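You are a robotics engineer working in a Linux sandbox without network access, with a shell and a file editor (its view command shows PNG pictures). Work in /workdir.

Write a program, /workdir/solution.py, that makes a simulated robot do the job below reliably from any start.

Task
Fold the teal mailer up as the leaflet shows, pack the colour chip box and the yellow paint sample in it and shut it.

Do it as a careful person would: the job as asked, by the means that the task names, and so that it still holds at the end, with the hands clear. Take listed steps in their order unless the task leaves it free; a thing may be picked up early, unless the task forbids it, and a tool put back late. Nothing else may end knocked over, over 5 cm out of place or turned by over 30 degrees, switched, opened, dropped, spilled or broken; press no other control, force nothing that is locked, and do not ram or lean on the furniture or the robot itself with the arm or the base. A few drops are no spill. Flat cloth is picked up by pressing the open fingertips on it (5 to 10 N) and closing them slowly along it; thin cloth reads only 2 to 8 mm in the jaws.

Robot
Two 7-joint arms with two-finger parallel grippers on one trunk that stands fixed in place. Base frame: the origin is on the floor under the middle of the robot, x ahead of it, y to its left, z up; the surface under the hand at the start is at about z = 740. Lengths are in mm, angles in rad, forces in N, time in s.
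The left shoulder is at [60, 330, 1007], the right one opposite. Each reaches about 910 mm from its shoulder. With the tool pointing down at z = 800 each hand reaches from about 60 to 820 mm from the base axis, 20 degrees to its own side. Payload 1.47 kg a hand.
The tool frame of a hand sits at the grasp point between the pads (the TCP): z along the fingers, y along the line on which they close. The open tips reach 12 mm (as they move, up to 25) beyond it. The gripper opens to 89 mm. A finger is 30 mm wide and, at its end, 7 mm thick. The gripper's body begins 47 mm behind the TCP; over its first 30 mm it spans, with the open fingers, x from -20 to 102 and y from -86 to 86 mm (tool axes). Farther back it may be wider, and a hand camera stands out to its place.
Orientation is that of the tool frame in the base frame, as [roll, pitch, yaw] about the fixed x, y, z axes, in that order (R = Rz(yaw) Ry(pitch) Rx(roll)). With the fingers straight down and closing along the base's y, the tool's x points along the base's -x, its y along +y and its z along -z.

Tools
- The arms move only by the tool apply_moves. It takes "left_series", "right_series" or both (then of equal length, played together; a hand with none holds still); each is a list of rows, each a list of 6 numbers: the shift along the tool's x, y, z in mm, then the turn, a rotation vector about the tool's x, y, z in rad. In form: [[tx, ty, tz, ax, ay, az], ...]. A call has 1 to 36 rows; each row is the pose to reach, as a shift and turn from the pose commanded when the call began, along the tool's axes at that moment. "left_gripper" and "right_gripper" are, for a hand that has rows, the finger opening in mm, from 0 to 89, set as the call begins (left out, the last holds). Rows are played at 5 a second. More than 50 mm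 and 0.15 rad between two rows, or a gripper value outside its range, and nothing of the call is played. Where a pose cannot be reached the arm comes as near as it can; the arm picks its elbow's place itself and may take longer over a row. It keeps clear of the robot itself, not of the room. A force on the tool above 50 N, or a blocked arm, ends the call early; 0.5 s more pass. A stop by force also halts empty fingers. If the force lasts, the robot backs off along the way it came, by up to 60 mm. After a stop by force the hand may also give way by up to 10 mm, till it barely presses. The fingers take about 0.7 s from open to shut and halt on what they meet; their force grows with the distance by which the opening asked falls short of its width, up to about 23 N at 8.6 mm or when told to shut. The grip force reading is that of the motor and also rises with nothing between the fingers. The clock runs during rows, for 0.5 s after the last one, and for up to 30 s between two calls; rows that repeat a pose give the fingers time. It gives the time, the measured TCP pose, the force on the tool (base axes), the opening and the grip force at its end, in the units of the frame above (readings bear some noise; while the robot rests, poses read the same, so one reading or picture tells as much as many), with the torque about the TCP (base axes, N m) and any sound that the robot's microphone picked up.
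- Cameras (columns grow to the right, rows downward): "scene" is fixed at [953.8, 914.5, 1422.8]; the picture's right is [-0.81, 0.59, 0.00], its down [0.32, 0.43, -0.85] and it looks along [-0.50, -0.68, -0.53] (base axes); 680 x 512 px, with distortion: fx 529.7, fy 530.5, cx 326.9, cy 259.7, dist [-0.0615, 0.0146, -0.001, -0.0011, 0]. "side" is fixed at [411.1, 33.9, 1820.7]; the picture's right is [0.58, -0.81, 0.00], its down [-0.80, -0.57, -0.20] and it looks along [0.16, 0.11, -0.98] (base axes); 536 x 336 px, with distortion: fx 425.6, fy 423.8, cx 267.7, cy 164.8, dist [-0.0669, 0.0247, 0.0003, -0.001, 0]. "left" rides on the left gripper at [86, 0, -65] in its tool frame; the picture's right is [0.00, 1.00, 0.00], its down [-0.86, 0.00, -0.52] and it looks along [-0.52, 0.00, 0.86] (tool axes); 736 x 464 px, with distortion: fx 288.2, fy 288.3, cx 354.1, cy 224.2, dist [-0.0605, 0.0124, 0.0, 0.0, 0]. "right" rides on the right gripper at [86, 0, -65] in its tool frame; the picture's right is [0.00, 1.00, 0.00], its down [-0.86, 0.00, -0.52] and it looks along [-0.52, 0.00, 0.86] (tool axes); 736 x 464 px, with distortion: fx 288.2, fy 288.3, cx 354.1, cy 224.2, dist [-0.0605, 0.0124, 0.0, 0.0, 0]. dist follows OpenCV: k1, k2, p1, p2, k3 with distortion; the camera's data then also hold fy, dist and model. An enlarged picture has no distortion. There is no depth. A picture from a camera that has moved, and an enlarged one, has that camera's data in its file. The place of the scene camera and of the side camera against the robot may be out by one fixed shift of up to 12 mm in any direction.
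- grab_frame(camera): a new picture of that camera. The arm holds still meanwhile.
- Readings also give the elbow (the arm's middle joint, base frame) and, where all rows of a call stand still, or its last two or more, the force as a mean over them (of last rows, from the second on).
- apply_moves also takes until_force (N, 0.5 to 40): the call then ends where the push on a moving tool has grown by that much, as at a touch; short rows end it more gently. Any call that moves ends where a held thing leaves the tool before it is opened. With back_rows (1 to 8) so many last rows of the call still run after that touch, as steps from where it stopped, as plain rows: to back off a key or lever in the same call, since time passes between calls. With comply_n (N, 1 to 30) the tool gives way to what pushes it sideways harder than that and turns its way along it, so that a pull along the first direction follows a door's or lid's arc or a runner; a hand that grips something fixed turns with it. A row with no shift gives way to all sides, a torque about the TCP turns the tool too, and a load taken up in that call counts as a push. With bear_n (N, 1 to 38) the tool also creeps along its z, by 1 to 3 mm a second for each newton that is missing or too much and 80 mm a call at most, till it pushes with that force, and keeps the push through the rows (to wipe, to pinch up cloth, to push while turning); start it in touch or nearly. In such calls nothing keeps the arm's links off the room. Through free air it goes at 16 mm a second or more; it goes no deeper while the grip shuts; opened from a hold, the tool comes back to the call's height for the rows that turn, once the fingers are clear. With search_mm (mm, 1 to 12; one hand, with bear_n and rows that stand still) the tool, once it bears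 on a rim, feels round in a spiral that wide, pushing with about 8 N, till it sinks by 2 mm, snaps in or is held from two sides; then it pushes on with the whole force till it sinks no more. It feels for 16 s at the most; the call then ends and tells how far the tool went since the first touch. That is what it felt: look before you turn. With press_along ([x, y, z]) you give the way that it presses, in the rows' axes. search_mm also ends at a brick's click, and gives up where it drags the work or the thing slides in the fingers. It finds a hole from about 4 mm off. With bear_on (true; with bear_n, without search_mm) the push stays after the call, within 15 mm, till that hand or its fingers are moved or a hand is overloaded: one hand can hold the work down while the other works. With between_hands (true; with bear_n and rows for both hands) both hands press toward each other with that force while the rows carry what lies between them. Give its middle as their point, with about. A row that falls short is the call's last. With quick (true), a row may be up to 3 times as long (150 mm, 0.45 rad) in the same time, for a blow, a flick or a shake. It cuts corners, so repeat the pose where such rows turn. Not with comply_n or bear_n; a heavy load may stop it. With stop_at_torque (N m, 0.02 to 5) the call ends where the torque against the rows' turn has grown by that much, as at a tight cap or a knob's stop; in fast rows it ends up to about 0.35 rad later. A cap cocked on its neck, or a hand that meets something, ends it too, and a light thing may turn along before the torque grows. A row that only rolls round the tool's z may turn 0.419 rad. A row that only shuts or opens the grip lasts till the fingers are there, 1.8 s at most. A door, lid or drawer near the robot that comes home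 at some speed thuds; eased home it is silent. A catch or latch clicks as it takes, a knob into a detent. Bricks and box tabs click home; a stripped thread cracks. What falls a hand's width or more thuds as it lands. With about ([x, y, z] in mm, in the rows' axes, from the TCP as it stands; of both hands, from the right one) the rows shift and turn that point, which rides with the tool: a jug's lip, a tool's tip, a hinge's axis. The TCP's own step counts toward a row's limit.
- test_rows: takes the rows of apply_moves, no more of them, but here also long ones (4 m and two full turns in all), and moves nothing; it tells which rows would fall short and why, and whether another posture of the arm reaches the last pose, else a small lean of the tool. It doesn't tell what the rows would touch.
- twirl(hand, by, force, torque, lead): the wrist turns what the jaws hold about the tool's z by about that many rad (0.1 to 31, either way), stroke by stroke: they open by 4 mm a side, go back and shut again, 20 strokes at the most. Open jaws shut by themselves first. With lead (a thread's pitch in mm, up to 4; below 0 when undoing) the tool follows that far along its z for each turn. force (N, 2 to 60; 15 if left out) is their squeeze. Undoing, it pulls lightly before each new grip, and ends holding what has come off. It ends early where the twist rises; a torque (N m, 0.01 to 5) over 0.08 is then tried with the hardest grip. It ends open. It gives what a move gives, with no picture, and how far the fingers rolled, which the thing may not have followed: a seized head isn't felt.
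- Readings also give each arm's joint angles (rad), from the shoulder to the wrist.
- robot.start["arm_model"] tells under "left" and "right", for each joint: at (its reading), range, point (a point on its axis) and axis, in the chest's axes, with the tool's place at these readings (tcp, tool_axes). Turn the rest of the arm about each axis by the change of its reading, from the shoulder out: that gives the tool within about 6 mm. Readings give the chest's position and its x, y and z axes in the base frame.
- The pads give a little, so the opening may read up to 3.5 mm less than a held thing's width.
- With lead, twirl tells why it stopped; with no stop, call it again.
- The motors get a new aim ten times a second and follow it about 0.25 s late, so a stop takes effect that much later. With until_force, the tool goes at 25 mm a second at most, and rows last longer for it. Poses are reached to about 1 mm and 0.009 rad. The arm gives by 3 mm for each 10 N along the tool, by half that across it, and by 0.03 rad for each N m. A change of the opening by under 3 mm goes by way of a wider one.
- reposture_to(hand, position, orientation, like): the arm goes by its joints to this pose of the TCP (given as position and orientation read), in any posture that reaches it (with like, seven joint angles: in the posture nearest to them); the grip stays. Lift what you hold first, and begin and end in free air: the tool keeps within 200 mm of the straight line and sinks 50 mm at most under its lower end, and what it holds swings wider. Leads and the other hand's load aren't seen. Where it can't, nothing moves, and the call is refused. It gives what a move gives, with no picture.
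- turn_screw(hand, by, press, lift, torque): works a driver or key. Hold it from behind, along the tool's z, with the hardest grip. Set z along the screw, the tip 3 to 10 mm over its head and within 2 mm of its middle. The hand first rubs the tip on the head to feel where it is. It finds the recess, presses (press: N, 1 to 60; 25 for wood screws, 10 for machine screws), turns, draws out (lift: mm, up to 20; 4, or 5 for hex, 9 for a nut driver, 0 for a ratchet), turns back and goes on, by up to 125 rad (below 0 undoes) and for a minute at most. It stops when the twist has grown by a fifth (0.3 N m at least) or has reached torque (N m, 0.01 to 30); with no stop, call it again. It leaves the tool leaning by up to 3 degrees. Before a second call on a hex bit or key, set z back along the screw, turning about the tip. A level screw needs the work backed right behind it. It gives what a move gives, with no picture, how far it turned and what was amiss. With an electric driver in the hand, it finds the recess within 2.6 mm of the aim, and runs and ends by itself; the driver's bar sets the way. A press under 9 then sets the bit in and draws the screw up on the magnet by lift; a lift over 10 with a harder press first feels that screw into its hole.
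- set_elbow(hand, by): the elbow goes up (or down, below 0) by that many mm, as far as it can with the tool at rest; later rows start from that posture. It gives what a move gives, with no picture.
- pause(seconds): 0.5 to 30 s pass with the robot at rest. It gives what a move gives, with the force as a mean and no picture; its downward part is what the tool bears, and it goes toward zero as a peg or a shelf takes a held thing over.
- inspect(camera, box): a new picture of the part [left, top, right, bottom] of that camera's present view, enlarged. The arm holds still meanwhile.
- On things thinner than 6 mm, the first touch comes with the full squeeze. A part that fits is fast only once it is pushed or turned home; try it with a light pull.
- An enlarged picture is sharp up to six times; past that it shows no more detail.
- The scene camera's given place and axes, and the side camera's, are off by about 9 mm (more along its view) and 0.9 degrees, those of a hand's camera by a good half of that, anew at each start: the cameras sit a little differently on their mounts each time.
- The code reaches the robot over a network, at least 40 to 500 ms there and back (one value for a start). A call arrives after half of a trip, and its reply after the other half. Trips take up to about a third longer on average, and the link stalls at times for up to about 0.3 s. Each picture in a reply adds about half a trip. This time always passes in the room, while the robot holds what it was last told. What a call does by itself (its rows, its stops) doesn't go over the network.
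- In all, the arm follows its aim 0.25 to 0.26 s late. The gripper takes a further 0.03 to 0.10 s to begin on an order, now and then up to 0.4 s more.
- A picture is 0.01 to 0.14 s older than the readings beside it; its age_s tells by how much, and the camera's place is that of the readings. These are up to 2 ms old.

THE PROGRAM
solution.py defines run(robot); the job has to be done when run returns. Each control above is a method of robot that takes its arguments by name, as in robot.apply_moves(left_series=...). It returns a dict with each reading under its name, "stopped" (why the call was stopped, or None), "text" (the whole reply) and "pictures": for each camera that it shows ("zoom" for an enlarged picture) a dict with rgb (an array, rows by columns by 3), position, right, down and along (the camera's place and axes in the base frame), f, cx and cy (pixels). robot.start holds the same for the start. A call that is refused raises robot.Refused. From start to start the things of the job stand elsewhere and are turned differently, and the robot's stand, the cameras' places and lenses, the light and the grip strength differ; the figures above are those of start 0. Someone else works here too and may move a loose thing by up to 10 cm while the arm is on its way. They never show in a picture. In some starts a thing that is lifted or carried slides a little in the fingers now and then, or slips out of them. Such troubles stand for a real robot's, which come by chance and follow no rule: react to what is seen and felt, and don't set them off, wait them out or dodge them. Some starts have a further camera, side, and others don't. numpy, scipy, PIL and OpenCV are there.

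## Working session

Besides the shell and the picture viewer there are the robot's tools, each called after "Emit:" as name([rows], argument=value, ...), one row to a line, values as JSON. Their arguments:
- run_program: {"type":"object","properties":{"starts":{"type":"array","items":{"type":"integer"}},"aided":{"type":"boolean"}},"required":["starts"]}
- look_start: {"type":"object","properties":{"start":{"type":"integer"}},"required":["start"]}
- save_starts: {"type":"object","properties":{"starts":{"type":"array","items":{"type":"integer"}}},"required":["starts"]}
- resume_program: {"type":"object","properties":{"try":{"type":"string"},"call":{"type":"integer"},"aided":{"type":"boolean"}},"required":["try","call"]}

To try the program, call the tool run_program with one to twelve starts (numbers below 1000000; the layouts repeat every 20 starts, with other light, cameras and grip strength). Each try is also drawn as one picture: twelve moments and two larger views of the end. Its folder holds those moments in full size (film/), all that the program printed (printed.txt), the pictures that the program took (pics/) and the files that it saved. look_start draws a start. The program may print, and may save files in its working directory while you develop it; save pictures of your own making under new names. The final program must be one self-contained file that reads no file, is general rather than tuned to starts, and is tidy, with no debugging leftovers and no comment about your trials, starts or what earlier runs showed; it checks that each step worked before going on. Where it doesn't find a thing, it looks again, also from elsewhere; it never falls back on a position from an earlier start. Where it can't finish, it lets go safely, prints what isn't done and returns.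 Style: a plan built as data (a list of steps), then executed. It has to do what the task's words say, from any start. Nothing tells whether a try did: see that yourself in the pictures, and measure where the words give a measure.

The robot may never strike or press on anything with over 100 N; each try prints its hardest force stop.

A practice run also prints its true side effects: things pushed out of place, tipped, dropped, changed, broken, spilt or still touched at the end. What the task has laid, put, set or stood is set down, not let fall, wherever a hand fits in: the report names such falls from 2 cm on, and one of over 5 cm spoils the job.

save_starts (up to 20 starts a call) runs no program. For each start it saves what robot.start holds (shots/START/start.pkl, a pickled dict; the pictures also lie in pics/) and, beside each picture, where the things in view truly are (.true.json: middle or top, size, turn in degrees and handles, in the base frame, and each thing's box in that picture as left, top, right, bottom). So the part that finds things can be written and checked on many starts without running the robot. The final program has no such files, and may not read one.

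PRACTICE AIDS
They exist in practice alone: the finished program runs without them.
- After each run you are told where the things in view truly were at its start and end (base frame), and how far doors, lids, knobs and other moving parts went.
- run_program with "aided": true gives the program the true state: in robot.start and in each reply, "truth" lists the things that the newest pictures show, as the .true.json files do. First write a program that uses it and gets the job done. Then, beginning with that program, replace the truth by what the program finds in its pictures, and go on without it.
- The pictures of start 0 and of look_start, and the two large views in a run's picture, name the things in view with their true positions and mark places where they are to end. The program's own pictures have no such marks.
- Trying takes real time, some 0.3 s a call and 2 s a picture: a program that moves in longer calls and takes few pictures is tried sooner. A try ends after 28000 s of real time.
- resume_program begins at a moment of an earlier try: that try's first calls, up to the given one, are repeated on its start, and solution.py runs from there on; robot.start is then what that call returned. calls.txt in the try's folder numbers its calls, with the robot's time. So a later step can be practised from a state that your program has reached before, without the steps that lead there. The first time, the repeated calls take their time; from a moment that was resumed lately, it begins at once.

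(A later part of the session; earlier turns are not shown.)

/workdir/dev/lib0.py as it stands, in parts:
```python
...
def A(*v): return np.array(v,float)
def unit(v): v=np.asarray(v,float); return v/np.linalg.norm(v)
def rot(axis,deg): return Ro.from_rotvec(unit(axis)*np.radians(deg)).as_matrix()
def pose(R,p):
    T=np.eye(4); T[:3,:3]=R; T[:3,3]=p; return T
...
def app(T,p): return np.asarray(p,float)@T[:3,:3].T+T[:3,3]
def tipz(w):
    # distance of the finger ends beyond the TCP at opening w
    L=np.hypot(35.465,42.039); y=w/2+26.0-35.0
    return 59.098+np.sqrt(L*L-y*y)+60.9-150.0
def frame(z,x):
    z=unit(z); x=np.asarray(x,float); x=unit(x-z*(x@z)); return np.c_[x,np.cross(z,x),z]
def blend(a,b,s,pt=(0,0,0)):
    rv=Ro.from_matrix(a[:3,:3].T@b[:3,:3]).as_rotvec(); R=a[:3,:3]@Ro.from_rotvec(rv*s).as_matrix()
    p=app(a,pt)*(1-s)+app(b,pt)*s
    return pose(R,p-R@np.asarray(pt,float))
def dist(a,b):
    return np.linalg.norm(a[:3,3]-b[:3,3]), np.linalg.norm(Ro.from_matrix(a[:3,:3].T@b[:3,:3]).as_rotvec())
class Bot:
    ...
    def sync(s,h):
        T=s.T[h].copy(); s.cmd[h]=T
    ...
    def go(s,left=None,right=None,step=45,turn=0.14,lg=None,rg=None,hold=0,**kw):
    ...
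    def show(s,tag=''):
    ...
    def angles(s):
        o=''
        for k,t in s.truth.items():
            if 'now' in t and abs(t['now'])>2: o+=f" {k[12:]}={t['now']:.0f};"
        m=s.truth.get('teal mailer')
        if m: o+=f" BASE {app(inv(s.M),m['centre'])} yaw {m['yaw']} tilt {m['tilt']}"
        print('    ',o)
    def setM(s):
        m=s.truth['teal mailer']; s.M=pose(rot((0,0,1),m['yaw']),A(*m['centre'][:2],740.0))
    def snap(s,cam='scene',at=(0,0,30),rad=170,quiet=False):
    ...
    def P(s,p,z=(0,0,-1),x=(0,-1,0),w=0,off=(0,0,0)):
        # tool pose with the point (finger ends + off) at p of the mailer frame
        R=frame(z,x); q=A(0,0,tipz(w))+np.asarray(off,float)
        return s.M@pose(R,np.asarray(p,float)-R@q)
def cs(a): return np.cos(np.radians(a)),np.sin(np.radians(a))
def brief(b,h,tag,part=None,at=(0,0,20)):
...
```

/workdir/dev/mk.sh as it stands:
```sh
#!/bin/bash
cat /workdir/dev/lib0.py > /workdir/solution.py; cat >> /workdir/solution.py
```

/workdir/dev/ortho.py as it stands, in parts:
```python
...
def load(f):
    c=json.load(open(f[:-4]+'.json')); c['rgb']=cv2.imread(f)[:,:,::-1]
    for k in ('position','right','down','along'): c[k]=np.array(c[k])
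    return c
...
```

View /workdir/v/a.jpg

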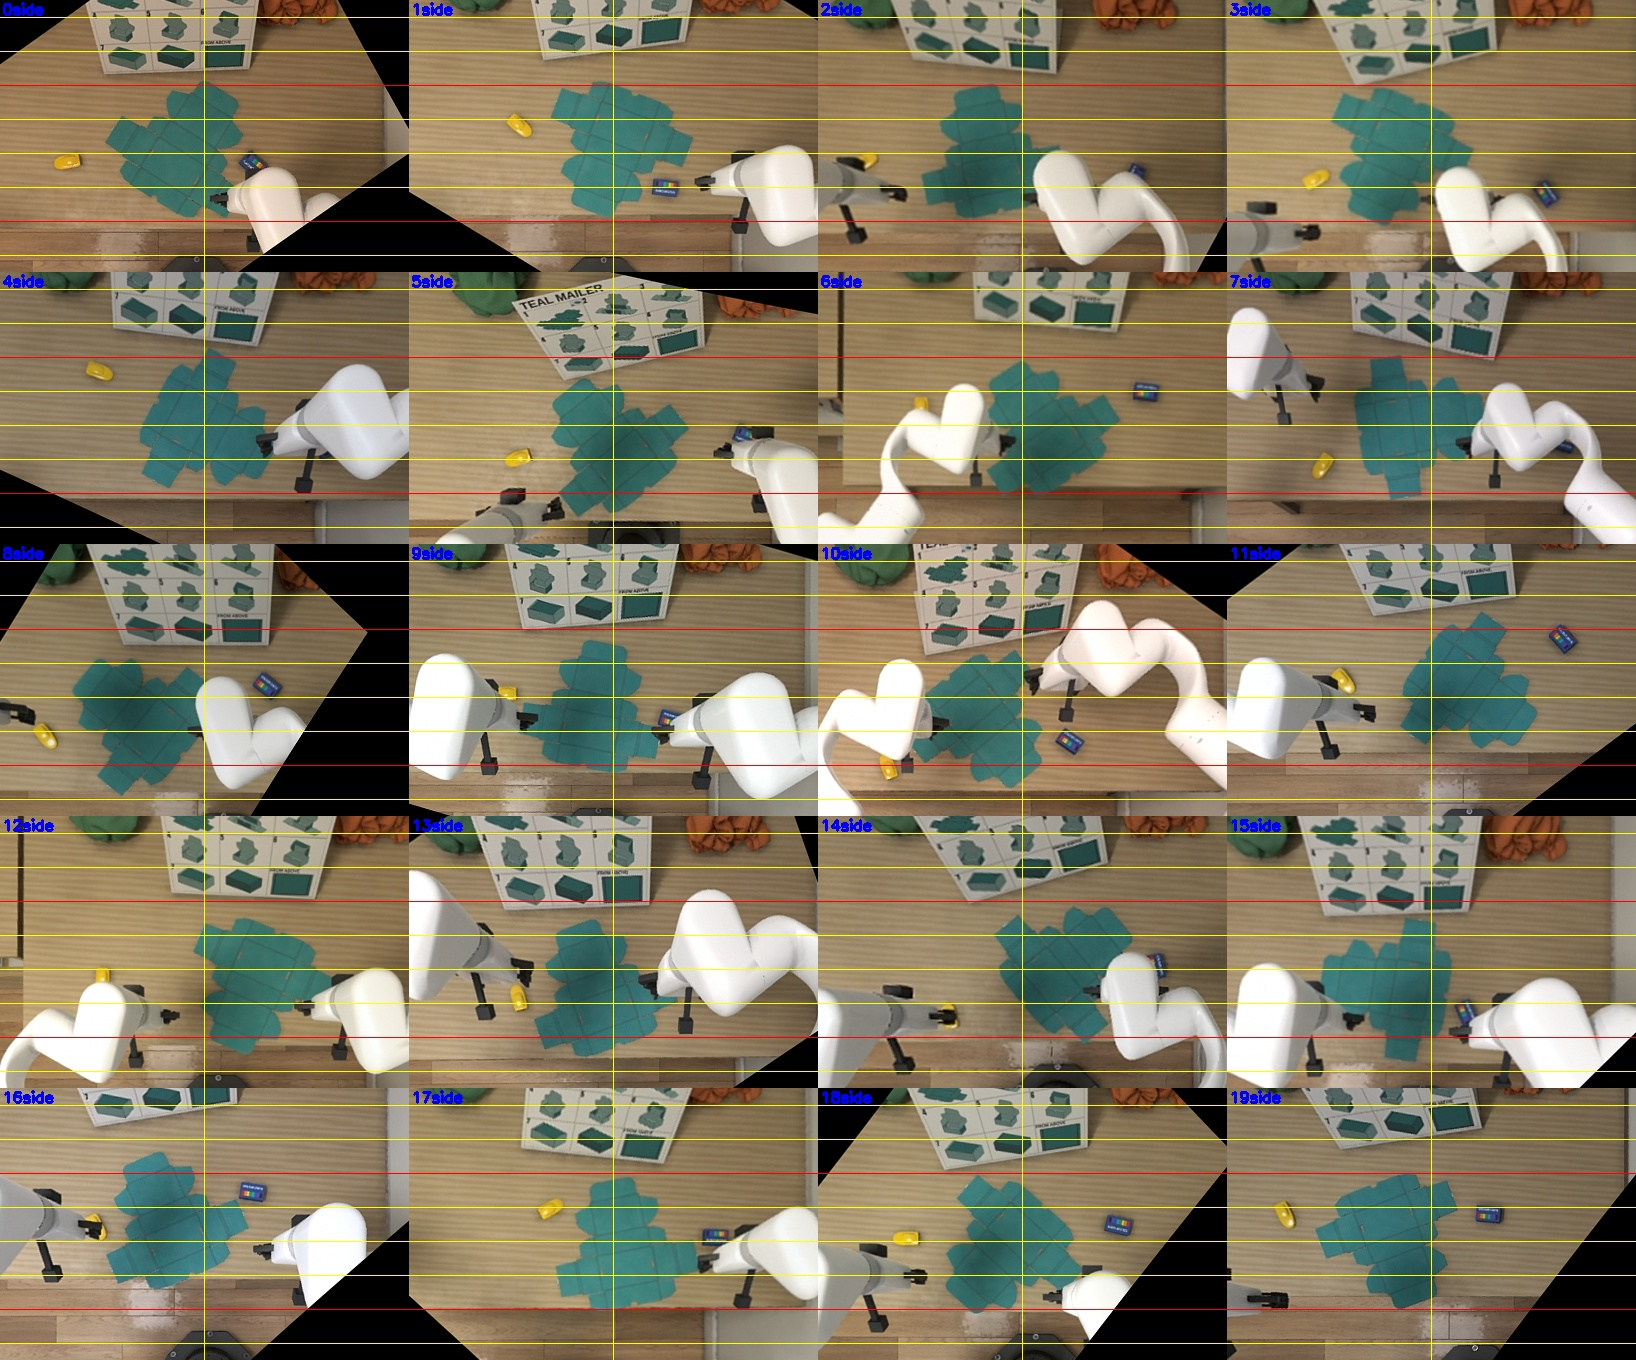

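```bash
cd /workdir
dev/mk.sh <<'EOF'
def run(robot):
    b=Bot(robot); b.setM()
    L=lambda z: b.P((10,-20,z),z=(0.7,0,-1),x=(1,0,0),off=(-15,0,0))
    R=lambda y,z,x=35: b.P((x,y-15,z),x=(0,-1,0))
    b.go(left=b.P((-150,0,150),x=(1,-1,0)),right=R(-115,60),lg=0,rg=0)
    b.go(left=L(60))
    b.go(left=L(8),right=R(-115,5)); b.sync('left'); b.sync('right')
    b.go(left=L(-6),right=R(-113,0),hold=2); b.show('down')
    def edge(a,r=54.5):
        c,s=cs(a); return R(-51.5-r*c,r*s)
    def face(a,r=50):
        c,s=cs(a); return R(-51.5-r*c-1.5*s,1.5+r*s-1.5*c)
    b.go(right=edge(0),step=3,hold=2); b.show('in')
    for a in (4,8,12,16,20,30,40,50,60):
        b.go(right=edge(a),step=4,hold=3); brief(b,'right',a,'front wall',(0,-60,20))
    b.go(right=R(-120,45),hold=2); brief(b,'right','off','front wall',(0,-60,20))
    L2=lambda z: b.P((-160,0,z),x=(0,-1,0),w=70)
    b.go(left=[L(70),L2(70),L2(10)],lg=70); b.sync('left'); b.go(left=L2(-6))
    b.go(right=[R(-120,15)]+[R(-105,15)])
    for a in (90,110,130,150,165):
        b.go(right=[face(k) for k in range(30,a+1,5)],hold=4); brief(b,'right',a,'front wall',(0,-60,20))
        b.go(right=[face(k) for k in range(a,29,-10)],hold=2); brief(b,'right','off','front wall',(0,-60,20))
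    b.angles()
EOF
```

```text
(no output)
```

Emit:
run_program(starts=[9], aided=true)

```text
start 9: the program ran to its end; ended at 101 s after 48 calls; force stops 0; side effects: sample box left side is still touched; sample box left inner is still touched; picture: runs/012_start9/film.png
truly, at the start (base frame, mm): teal mailer middle [504.0, 56.0, 741.0], turned -100.0 degrees; colour chip box middle [534.0, -185.0, 748.0], turned -107.0 degrees; teal mailer inside top [508.0, 55.0, 743.0], turned -100.0 degrees; yellow paint sample middle [611.0, 310.0, 750.0], turned 91.0 degrees; teal mailer left inner wall middle [536.0, 231.0, 741.0], turned to -0.0 degrees (shut 90.0, open 0.0); teal mailer left wall top middle [531.0, 199.0, 741.0], turned to -0.0 degrees (shut 90.0, open 0.0); teal mailer left front ear middle [445.0, 171.0, 741.0], turned to -0.0 degrees (shut 90.0, open 0.0); teal mailer right inner wall middle [472.0, -119.0, 741.0], turned to -0.0 degrees (shut 90.0, open 0.0); teal mailer left outer wall middle [525.0, 167.0, 741.0], turned to -0.0 degrees (shut 90.0, open 0.0); teal mailer right wall top middle [478.0, -87.0, 741.0], turned to -0.0 degrees (shut 90.0, open 0.0); teal mailer right outer wall middle [484.0, -55.0, 741.0], turned to -0.0 degrees (shut 90.0, open 0.0); teal mailer right front ear middle [407.0, -30.0, 741.0], turned to -0.0 degrees (shut 90.0, open 0.0); teal mailer right back ear middle [564.0, -59.0, 741.0], turned to 0.0 degrees (shut 90.0, open 0.0); teal mailer left back ear middle [601.0, 142.0, 741.0], turned to 0.0 degrees (shut 90.0, open 0.0); teal mailer front wall middle [425.0, 71.0, 741.0], turned to 0.0 degrees (shut 90.0, open 0.0); teal mailer right lid wing middle [645.0, -65.0,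 741.0], turned to 0.0 degrees (shut 90.0, open 0.0)
truly, at the end (base frame, mm): teal mailer middle [508.0, 55.0, 741.0], turned -100.0 degrees; colour chip box middle [534.0, -185.0, 748.0], turned -107.0 degrees; teal mailer inside top [512.0, 54.0, 743.0], turned -100.0 degrees; yellow paint sample middle [611.0, 310.0, 750.0], turned 91.0 degrees; teal mailer left wall top middle [534.0, 199.0, 741.0], turned to 0.1 degrees (shut 90.0, open 0.0); teal mailer left inner wall middle [539.0, 230.0, 741.0], turned to -0.1 degrees (shut 90.0, open 0.0); teal mailer left outer wall middle [528.0, 166.0, 741.0], turned to -0.0 degrees (shut 90.0, open 0.0); teal mailer front wall middle [429.0, 69.0, 742.0], turned to 0.4 degrees (shut 90.0, open 0.0); teal mailer right front ear middle [412.0, -32.0, 742.0], turned to 0.0 degrees (shut 90.0, open 0.0); teal mailer left front ear middle [448.0, 170.0, 742.0], turned to 0.0 degrees (shut 90.0, open 0.0); teal mailer left back ear middle [604.0, 142.0, 741.0], turned to 0.0 degrees (shut 90.0, open 0.0); teal mailer right outer wall middle [488.0, -56.0, 742.0], turned to 0.0 degrees (shut 90.0, open 0.0); teal mailer right wall top middle [482.0, -88.0, 742.0], turned to -0.0 degrees (shut 90.0, open 0.0); teal mailer left lid wing middle [683.0, 119.0, 742.0], turned to 0.0 degrees (shut 90.0, open 0.0); teal mailer back wall middle [588.0, 41.0, 742.0], turned to -0.0 degrees (shut 90.0, open 0.0); teal mailer right inner wall middle [477.0, -120.0, 742.0], turned to -0.0 degrees (shut 90.0, open 0.0)
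truly, parts that move: teal mailer left inner wall turns from 90 (shut) to 0 (open) degrees: -0 at the start, -0.1 to -0 on the way, -0.1 at the end; teal mailer left wall top turns from 90 (shut) to 0 (open) degrees: -0 at the start, -0 to 0.1 on the way, 0.1 at the end; teal mailer left front ear turns from 90 (shut) to 0 (open) degrees: -0 at the start, -0 to -0 on the way, 0 at the end; teal mailer right inner wall turns from 90 (shut) to 0 (open) degrees: -0 at the start, -0 to -0 on the way, -0 at the end; teal mailer left outer wall turns from 90 (shut) to 0 (open) degrees: -0 at the start, -0 to 0.1 on the way, -0 at the end; teal mailer right wall top turns from 90 (shut) to 0 (open) degrees: -0 at the start, -0 to -0 on the way, -0 at the end; teal mailer right outer wall turns from 90 (shut) to 0 (open) degrees: -0 at the start, -0 to -0 on the way, 0 at the end; teal mailer right front ear turns from 90 (shut) to 0 (open) degrees: -0 at the start, -0 to -0 on the way, 0 at the end
[down] t=8.0 | L tip[ 22.7 -19.   11.1] e[0.3 1.  8.4] F[-1.8 -7.5 19.2] w0.0 | R tip[  35.6 -127.6   -0.1] e[ 0.6  0.4 -0.1] F[0.2 0.  0.7] w0.0
[in] t=10.0 | L tip[ 22.4 -17.4  11. ] e[-0.   2.5  8.3] F[-1.4 -4.4 17.9] w0.0 | R tip[  35.9 -123.     0.1] e[ 0.9 -1.9  0.1] F[ 1.4 -5.3  4.2] w0.0
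4 [  36.4 -122.4    1.8] F[0.23, -3.23, -0.7] front wall=1.8
8 [  36.2 -122.1    5.8] F[0.18, -2.89, -0.93] front wall=4.6
12 [  35.6 -119.2    9.9] F[0.09, -1.51, -0.49] front wall=0.4
16 [  36.1 -118.3   14.2] F[-0.02, -0.17, 0.07] front wall=0.4
20 [  35.8 -117.1   18.1] F[-0.25, -0.13, -0.06] front wall=0.4
30 [  36.2 -112.8   26.6] F[0.28, -0.05, -0.07] front wall=0.4
40 [  36.7 -108.1   35. ] F[-0.15, 0.16, -0.01] front wall=0.4
50 [  35.9 -101.6   41.1] F[0.16, 0.16, -0.03] front wall=0.4
60 [ 35.6 -94.   46.8] F[0.09, 0.1, 0.12] front wall=0.4
off [  35.9 -135.    44.7] F[-0.07, -0.35, 0.09] front wall=0.4
90 [ 36.  -68.1  51.2] F[-0.15, -0.44, 0.04] front wall=0.4
off [  35.8 -110.9   24.6] F[0.06, -0.15, 0.18] front wall=0.4
110 [ 36.5 -50.3  47.8] F[0.06, 0.0, 0.05] front wall=0.4
off [  36.4 -110.6   24.8] F[0.18, 0.29, -0.07] front wall=0.4
130 [ 35.9 -35.6  39.8] F[-0.21, -0.13, 0.16] front wall=0.4
off [  36.5 -110.1   24.8] F[-0.22, -0.09, 0.41] front wall=0.4
150 [ 36.3 -23.5  27.4] F[0.15, 0.09, 0.04] front wall=0.4
off [  35.9 -110.    24.2] F[-0.1, 0.29, -0.14] front wall=0.4
165 [ 36.4 -17.7  15.1] F[-0.2, -0.29, 0.17] front wall=0.4
off [  36.3 -108.    28.4] F[-0.29, -0.12, 0.04] front wall=0.4
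      BASE [0.3 4.1 1. ] yaw -100.0 tilt 0
```

```bash
cd /workdir
cat > dev/geo.py <<'EOF'
import numpy as np, cv2, pickle, sys
sys.path.insert(0,'/workdir/dev')
from lib0 import *
def obox(c,h,R=np.eye(3)): return (np.asarray(R,float),np.asarray(c,float),np.asarray(h,float))
def link(a,b,hx,r):
    a=np.asarray(a,float); b=np.asarray(b,float); z=unit(b-a); R=frame(z,(1,0,0) if abs(z[0])<.9 and abs(z[1])>1e-6 else (0,1,0))
    return obox((a+b)/2,(hx,r,np.linalg.norm(b-a)/2+r*.5),R)
def hand(w):
    t=tipz(w); B={}
    for s,n in ((1,'+'),(-1,'-')):
        B['pad'+n]=obox((0,s*(w/2+2),t-19),(15,2,19))
        B['plate'+n]=obox((0,s*(w/2+4),t-20.3),(15,3,18.8))
        B['rib'+n]=obox((0,s*(w/2+9.5),t-26.5),(8.5,3.5,18.5))
        j=A(0,s*(w/2+26),t-61); piv=A(0,s*(w/2+11),t-46)
        B['fj'+n]=link(piv,j,9,6)
        B['ink'+n]=link(piv,(0,s*20,-76),13,6)
        d=j[1:]*[s,1]-[35,-90.9]; a=np.arctan2(d[1],d[0])-np.arctan2(42.039,35.465)
        e=np.array([35,-90.9])+np.array([[np.cos(a),-np.sin(a)],[np.sin(a),np.cos(a)]])@[45.5,25]
        E=A(0,s*e[0],e[1])
        B['ok1'+n]=link(j,E,6,6); B['ok2'+n]=link(E,(0,s*35,-90.9),6,6)
    B['body1']=obox((3.5,0,-62),(26,50,18)); B['body2']=obox((1.5,0,-97),(31,50,18)); B['body3']=obox((0,0,-132),(36,47,18))
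    B['black']=obox((-44,0,-97.5),(12,17,20))
    B['cam']=obox((90,0,-81),(13,13,13),rot((0,1,0),-31))
    B['rod']=link((35,0,-120),(82,0,-91),5,5)
    for k in (0,30,60): B[f'wrist{k}']=obox((0,0,-215),(41,11,65),rot((0,0,1),k)); B[f'wristb{k}']=obox((0,0,-215),(11,41,65),rot((0,0,1),k))
    B['conn']=obox((0,-45,-160),(10,8,10))
    return B
def hand_at(T,w): return {k:(T[:3,:3]@R,app(T,c),h) for k,(R,c,h) in hand(w).items()}
def box_pts(bx,d=5):
    R,c,h=bx; g=[np.linspace(-v,v,max(2,int(2*v/d)+1)) for v in h]
    P=np.stack(np.meshgrid(*g,indexing='ij'),-1).reshape(-1,3); P=P[(np.abs(np.abs(P)-h)<1e-6).any(1)]
    return P@R.T+c
def sdf(bx,P):
    R,c,h=bx; q=np.abs((P-c)@R)-h
    return np.linalg.norm(np.maximum(q,0),axis=1)+np.minimum(q.max(1),0)
def near(H,P):
    d={k:sdf(b,P).min() for k,b in H.items()}; k=min(d,key=d.get); return d[k],k
def hand_hand(H1,H2):
    best=(1e9,)
    for k,b in H1.items():
        if min(np.linalg.norm(b[1]-o[1])-np.linalg.norm(b[2])-np.linalg.norm(o[2]) for o in H2.values())>best[0]: continue
        d,k2=near(H2,box_pts(b,10))
        if d<best[0]: best=(d,k,k2)
    return best
arc=[(71.7+49.8*np.sin(a)/np.sin(1.25),112+41*(1-np.cos(a))/(1-np.cos(1.25))) for a in np.linspace(0,1.25,7)]
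cor=[(47+20*np.cos(a),241.5+20*np.sin(a)) for a in np.linspace(0,np.pi/2,5)]
mir=lambda p:[(-x,y) for x,y in p]
PAN={'base':(None,None,None,[(-83,-51.5),(83,-51.5),(83,51.5),(-83,51.5)]),
 'front wall':('base',(0,-51.5),(-1,0),[(-79.7,-51.5),(79.7,-51.5),(79.7,-109.3),(-79.7,-109.3)]),
 'back wall':('base',(0,51.5),(1,0),[(-79.7,51.5),(79.7,51.5),(79.7,110),(-79.7,110)]),
 'lid':('back wall',(0,110),(1,0),[(-71.7,110),(71.7,110),(71.7,209),(-71.7,209)]),
 'tuck flap':('lid',(0,209),(1,0),[(67,209)]+cor+mir(cor[::-1])+[(-67,209)])}
for s,n in ((1,'right '),(-1,'left ')):
    m=lambda p:[(s*x,y) for x,y in p]
    ear=[(79.7,54.5),(123,54.5),(126,57.5),(126,92),(104,107),(79.7,107)]
    PAN[n+'back ear']=('back wall',(s*79.7,0),(0,-s),m(ear))
    PAN[n+'front ear']=('front wall',(s*79.7,0),(0,-s),m([(x,-y) for x,y in ear]))
    PAN[n+'outer wall']=('base',(s*83,0),(0,-s),m([(83,-52.5),(141.5,-52.5),(141.5,52.5),(83,52.5)]))
    PAN[n+'wall top']=(n+'outer wall',(s*141.5,0),(0,-s),m([(141.5,-48),(148.5,-48),(148.5,48),(141.5,48)]))
    PAN[n+'inner wall']=(n+'wall top',(s*148.5,0),(0,-s),m([(148.5,-48),(204,-45),(204,-8.5),(207.5,-8.5),(207.5,8.5),(204,8.5),(204,45),(148.5,48)]))
    PAN[n+'lid wing']=('lid',(s*71.7,0),(0,-s),m(arc+[(121.5,185),(71.7,202)]))
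def _pts(poly,d=3):
    p=np.array(poly,float); out=[]
    for a,b in zip(p,np.roll(p,-1,0)):
        out.append(np.linspace(a,b,max(2,int(np.linalg.norm(b-a)/1.5))))
    g=np.stack(np.meshgrid(np.arange(p[:,0].min(),p[:,0].max(),d),np.arange(p[:,1].min(),p[:,1].max(),d)),-1).reshape(-1,2)
    out.append(np.array([q for q in g if cv2.pointPolygonTest(p.astype(np.float32),tuple(map(float,q)),False)>0]).reshape(-1,2))
    q=np.vstack(out); return np.c_[q,np.full(len(q),1.5)]
PTS={k:_pts(v[3]) for k,v in PAN.items()}
def panels(ang):
    T={}
    for k,(par,piv,ax,poly) in PAN.items():
        if par is None: T[k]=np.eye(4); continue
        a=ang.get(k,ang.get(k.replace('left ','').replace('right ',''),0))
        R=rot((*ax,0),a); p=A(*piv,1.5); T[k]=T[par]@pose(R,p-R@p)
    return T
def clear(T,w,ang,lim=8):
    H=hand_at(T,w); o={}
    for k,Tp in panels(ang).items():
        d,part=near(H,app(Tp,PTS[k])); d-=1.5
        if d<lim: o[k]=f'{d:.1f}:{part}'
    z=min((c[2]-np.abs(R[2])@h,k) for k,(R,c,h) in H.items() if k[:3] not in('pad','pla','rib'))
    if z[0]<lim: o['table']=f'{z[0]:.1f}:{z[1]}'
    return o
def draw(hands,ang,views=((0,0),(90,0),(0,90)),size=420,scale=0.9,centre=(0,30,100)):
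    faces=[]
    for k,T in panels(ang).items():
        faces.append((app(T,np.c_[np.array(PAN[k][3]),np.full(len(PAN[k][3]),1.5)]),(150,160,40)))
    for i,(T,w) in enumerate(hands):
        for k,(R,c,h) in hand_at(T,w).items():
            for ax in range(3):
                for s in (-1,1):
                    u,v=[a for a in range(3) if a!=ax]; q=np.zeros((4,3)); q[:,ax]=s*h[ax]; q[:,u]=h[u]*np.array([1,1,-1,-1]); q[:,v]=h[v]*np.array([1,-1,-1,1])
                    faces.append((q@R.T+c,((200,200,255),(255,210,200))[i] if k[:4] in('body','wris') else (90,90,90)))
    ims=[]
    for az,el in views:
        r=rot((0,0,1),az)@A(1,0,0); f=rot((0,0,1),az)@rot((1,0,0),-el)@A(0,1,0); u=np.cross(r,f)
        im=np.full((size,size,3),255,np.uint8)
        for q,col in sorted(faces,key=lambda a:-(a[0]@f).mean()):
            d=q-centre; p=np.c_[size/2+scale*d@r,size/2-scale*d@u]; p=np.round(p*8).astype(np.int32)
            cv2.fillPoly(im,[p],col,cv2.LINE_AA,3); cv2.polylines(im,[p],True,(0,0,0),1,cv2.LINE_AA,3)
        ims.append(im)
    return np.hstack(ims)
_m=pickle.load(open('/workdir/shots/0/start.pkl','rb'))['arm_model']
class Arm:
    def __init__(s,h):
        m=_m[h]; s.at=np.array(m['at']); s.pt=np.array(m['point'])+[0,0,1007]; s.ax=np.array([unit(a) for a in m['axis']]); s.lim=np.array(m['range'])
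        s.T0=pose(np.array(m['tool_axes']).T,np.array(m['tcp'])+[0,0,1007]); s.h=h
    def fk(s,q):
        G=np.eye(4); P=[];X=[]
        for i in range(7):
            P.append(app(G,s.pt[i])); X.append(G[:3,:3]@s.ax[i])
            R=Ro.from_rotvec(s.ax[i]*(q[i]-s.at[i])).as_matrix(); G=G@pose(R,s.pt[i]-R@s.pt[i])
        return G@s.T0,np.array(P),np.array(X)
    def ik(s,T,q,n=40):
        q=np.array(q,float)
        for i in range(n):
            G,P,X=s.fk(q); e=np.r_[(T[:3,3]-G[:3,3])/300,Ro.from_matrix(T[:3,:3]@G[:3,:3].T).as_rotvec()]
            if np.linalg.norm(e)<5e-4: break
            J=np.vstack([np.cross(X,G[:3,3]-P).T/300,X.T]); fr=np.ones(7)
            for k in range(2):
                Jf=J*fr; dq=Jf.T@np.linalg.solve(Jf@Jf.T+1e-4*np.eye(6),e); bad=((q+dq<s.lim[:,0])|(q+dq>s.lim[:,1]))
                if not bad.any(): break
                fr[bad]=0
            dq*=min(1,0.3/np.abs(dq).max()); q=np.clip(q+dq,s.lim[:,0],s.lim[:,1])
        return q,np.linalg.norm(e)
    def path(s,Ts,q):
        G=s.fk(q)[0]; worst=0
        for T in Ts:
            d,a=dist(G,T); n=max(1,int(d/40+1),int(a/.14+1))
            for i in range(n): q,e=s.ik(blend(G,T,(i+1)/n),q); worst=max(worst,e)
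            G=T
        return q,worst
def P(p,z=(0,0,-1),x=(0,-1,0),w=0,off=(0,0,0)):
    R=frame(z,x); return pose(R,np.asarray(p,float)-R@(A(0,0,tipz(w))+np.asarray(off,float)))
EOF
python3 - <<'EOF'
import sys; sys.path.insert(0,'/workdir/dev')
from geo import *
L=P((-15,22,3),z=(0.6,0,-1),x=(0,-1,0),off=(0,4,0)); L=P((-25,22,3),z=(0.6,0,-1),x=(1,0,0),off=(-15,0,0))
ims=[]
for a in (0,30,60,90,120,150):
    c,s=cs(a); r=48
    R=P((40,-51.5-r*c-1.5*s-(0 if a else 0),1.5+r*s-1.5*c-(12 if a==0 else 0)),z=(0,1,-1),x=(0,1,1),off=(15*max(-1,min(1,(135-a)/10)),0,0))
    print(a,clear(R,0,{'front wall':a}),clear(L,0,{'front wall':a}),hand_hand(hand_at(L,0),hand_at(R,0)))
    if a in(0,150): ims.append(draw([(L,0),(R,0)],{'front wall':a}))
cv2.imwrite('/workdir/v/a.jpg',np.vstack(ims))
for w in (0,45,89): print(hand(w)['ok1+'][1])
EOF
```

```text
0 {'front wall': '1.1:pad+', 'table': '-2.1:ink+'} {'base': '0.3:pad+'} (np.float64(93.87309827076639), 'body1', 'cam')
30 {'front wall': '-2.6:pad+'} {'base': '0.3:pad+'} (np.float64(99.6975052757271), 'body2', 'cam')
60 {'front wall': '0.2:pad+'} {'base': '0.3:pad+'} (np.float64(84.80117961169255), 'body1', 'plate-')
90 {'front wall': '0.2:pad+'} {'base': '0.3:pad+'} (np.float64(66.90519546055332), 'body1', 'body1')
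120 {'front wall': '0.2:pad+'} {'base': '0.3:pad+', 'front wall': '4.4:ok1+'} (np.float64(43.511122738283326), 'body1', 'body1')
150 {'front wall': '0.2:pad+'} {'base': '0.3:pad+'} (np.float64(7.705825523233158), 'cam', 'cam')
[  0.   35.7 -38.4]
[  0.   56.7 -43.1]
[  0.   75.5 -57.5]
```

View /workdir/v/a.jpg

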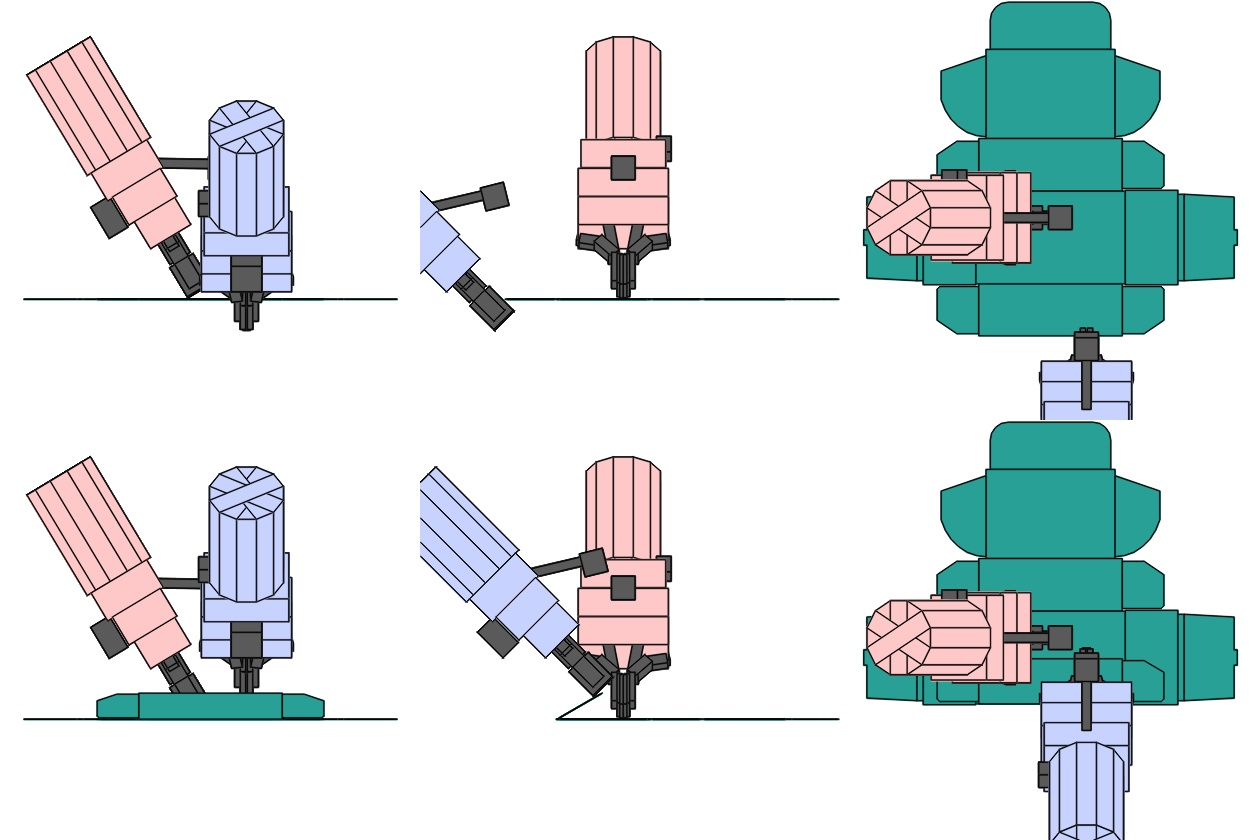

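```bash
cd /workdir; dev/mk.sh <<'EOF'
def run(robot):
    b=Bot(robot); b.setM()
    D=lambda z: b.P((0,0,z),x=(0.3,-1,0),w=80)
    b.go(left=D(60),right=pose(frame((1,0,-1),(1,0,1)),(350,-250,950)) if 0 else None,lg=80)
    b.go(left=D(8)); b.sync('left'); b.go(left=D(-2),hold=2); b.show('press')
    M0=b.M.copy(); b.M=pose(rot((0,0,1),-90),(445,0,740))
    b.go(left=D(-2),step=10,turn=0.05,hold=2); b.show('dragged')
    b.go(left=D(60)); b.snap(); b.setM()
    L=lambda z: b.P((-40,22,z),z=(0.6,0,-1),x=(1,0,0),off=(-15,0,0))
    def face(a,r=48,dz=0):
        c,s=cs(a); return b.P((45,-51.5-r*c-1.5*s,1.5+r*s-1.5*c+dz),z=(0,1,-1),x=(0,1,1),off=(15*max(-1,min(1,(135-a)/10)),0,0))
    b.go(left=L(60),lg=0,right=b.P((150,-100,200),x=(1,0.2,0)),rg=0)
    b.go(right=b.P((100,-140,150),x=(0,1,0)))
    b.go(left=L(8),right=[face(0,75,40),face(0,75,-10)]); b.sync('left'); b.sync('right')
    b.go(left=L(-4),right=face(0,48,-12),hold=2); b.show('down')
    b.snap(at=(0,-60,20))
    for a in (0,10,20,30,45,60):
        b.go(right=face(a),step=8,hold=3); brief(b,'right',a,'front wall',(0,-60,20))
    for a in (90,110,130,145,160):
        b.go(right=[face(k) for k in range(60,a+1,5)],hold=4); brief(b,'right',a,'front wall',(0,-60,20))
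        b.go(right=[face(k) for k in range(a,29,-10)],hold=2); brief(b,'right','off','front wall',(0,-60,20))
    b.angles()
EOF
```

```text
(no output)
```

Emit:
run_program(starts=[9], aided=true)

```text
start 9: the program ran to its end; ended at 15 s after 8 calls; force stops 0; side effects: none; picture: runs/013_start9/film.png
truly, at the start (base frame, mm): teal mailer middle [504.0, 56.0, 741.0], turned -100.0 degrees; colour chip box middle [534.0, -185.0, 748.0], turned -107.0 degrees; teal mailer inside top [508.0, 55.0, 743.0], turned -100.0 degrees; yellow paint sample middle [611.0, 310.0, 750.0], turned 91.0 degrees; teal mailer left inner wall middle [536.0, 231.0, 741.0], turned to -0.0 degrees (shut 90.0, open 0.0); teal mailer left wall top middle [531.0, 199.0, 741.0], turned to -0.0 degrees (shut 90.0, open 0.0); teal mailer left front ear middle [445.0, 171.0, 741.0], turned to -0.0 degrees (shut 90.0, open 0.0); teal mailer right inner wall middle [472.0, -119.0, 741.0], turned to -0.0 degrees (shut 90.0, open 0.0); teal mailer left outer wall middle [525.0, 167.0, 741.0], turned to -0.0 degrees (shut 90.0, open 0.0); teal mailer right wall top middle [478.0, -87.0, 741.0], turned to -0.0 degrees (shut 90.0, open 0.0); teal mailer right outer wall middle [484.0, -55.0, 741.0], turned to -0.0 degrees (shut 90.0, open 0.0); teal mailer right front ear middle [407.0, -30.0, 741.0], turned to -0.0 degrees (shut 90.0, open 0.0); teal mailer right back ear middle [564.0, -59.0, 741.0], turned to 0.0 degrees (shut 90.0, open 0.0); teal mailer left back ear middle [601.0, 142.0, 741.0], turned to 0.0 degrees (shut 90.0, open 0.0); teal mailer front wall middle [425.0, 71.0, 741.0], turned to 0.0 degrees (shut 90.0, open 0.0); teal mailer right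 lid wing middle [645.0, -65.0, 741.0], turned to 0.0 degrees (shut 90.0, open 0.0)
truly, at the end (base frame, mm): teal mailer middle [471.0, 31.0, 741.0], turned -95.0 degrees; colour chip box middle [534.0, -185.0, 748.0], turned -107.0 degrees; teal mailer inside top [475.0, 30.0, 743.0], turned -95.0 degrees; yellow paint sample middle [611.0, 310.0, 750.0], turned 91.0 degrees; teal mailer back wall middle [552.0, 24.0, 742.0], turned to 0.0 degrees (shut 90.0, open 0.0); teal mailer left outer wall middle [481.0, 143.0, 742.0], turned to 0.0 degrees (shut 90.0, open 0.0); teal mailer left back ear middle [559.0, 126.0, 742.0], turned to 0.3 degrees (shut 90.0, open 0.0); teal mailer left wall top middle [484.0, 176.0, 742.0], turned to -0.0 degrees (shut 90.0, open 0.0); teal mailer front wall middle [390.0, 38.0, 742.0], turned to 0.2 degrees (shut 90.0, open 0.0); teal mailer left front ear middle [400.0, 140.0, 742.0], turned to 0.0 degrees (shut 90.0, open 0.0); teal mailer left inner wall middle [486.0, 208.0, 742.0], turned to 0.0 degrees (shut 90.0, open 0.0); teal mailer lid middle [631.0, 17.0, 742.0], turned to -0.0 degrees (shut 90.0, open 0.0); teal mailer left lid wing middle [639.0, 110.0, 742.0], turned to 0.2 degrees (shut 90.0, open 0.0); teal mailer right back ear middle [541.0, -78.0, 742.0], turned to 0.3 degrees (shut 90.0, open 0.0); teal mailer right outer wall middle [461.0, -82.0, 742.0], turned to 0.1 degrees (shut 90.0, open 0.0); teal mailer right front ear middle [383.0, -64.0, 742.0], turned to 0.3 degrees (shut 90.0, open 0.0)
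truly, parts that move: teal mailer left inner wall turns from 90 (shut) to 0 (open) degrees: -0 at the start, -0 to -0 on the way, 0 at the end; teal mailer left wall top turns from 90 (shut) to 0 (open) degrees: -0 at the start, -0 to -0 on the way, -0 at the end; teal mailer left front ear turns from 90 (shut) to 0 (open) degrees: -0 at the start, -0 to -0 on the way, 0 at the end; teal mailer right inner wall turns from 90 (shut) to 0 (open) degrees: -0 at the start, -0 to -0 on the way, 0 at the end; teal mailer left outer wall turns from 90 (shut) to 0 (open) degrees: -0 at the start, -0 to -0 on the way, 0 at the end; teal mailer right wall top turns from 90 (shut) to 0 (open) degrees: -0 at the start, -0 to -0 on the way, 0 at the end; teal mailer right outer wall turns from 90 (shut) to 0 (open) degrees: -0 at the start, -0 to 0.1 on the way, 0.1 at the end; teal mailer right front ear turns from 90 (shut) to 0 (open) degrees: -0 at the start, -0 to 0.3 on the way, 0.3 at the end
[press] t=5.3 | L tip[-0.6 -0.1  2.9] e[-0.6 -0.1  4.5] F[ 0.5 -2.4  7.7] w81.3 | R tip[198.  -27.4 288.8] e[ 0.  -0.2  0. ] F[ 0.2 -0.   0.1] w88.8
  STOP: stopped in row 8 (left hand): the held thing left the tool; the comman
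[dragged] t=7.9 | L tip[-18.2  22.    3.3] e[0. 0. 0.] F[-0.8 -0.7  2. ] w80.0 | R tip[134.3  -2.5 288.8] e[ 0.1 -0.3  0. ] F[0.1 0.9 0.6] w88.8
      BASE [-31.  26.   1.] yaw -95.0 tilt 0
  NOTE: right hand out of reach, approached as far as the arm can: row 1 (row 1: joint 2, 7 at its end (1 is at the shoulder); short by 5.0 mm and 0.105 rad)
```

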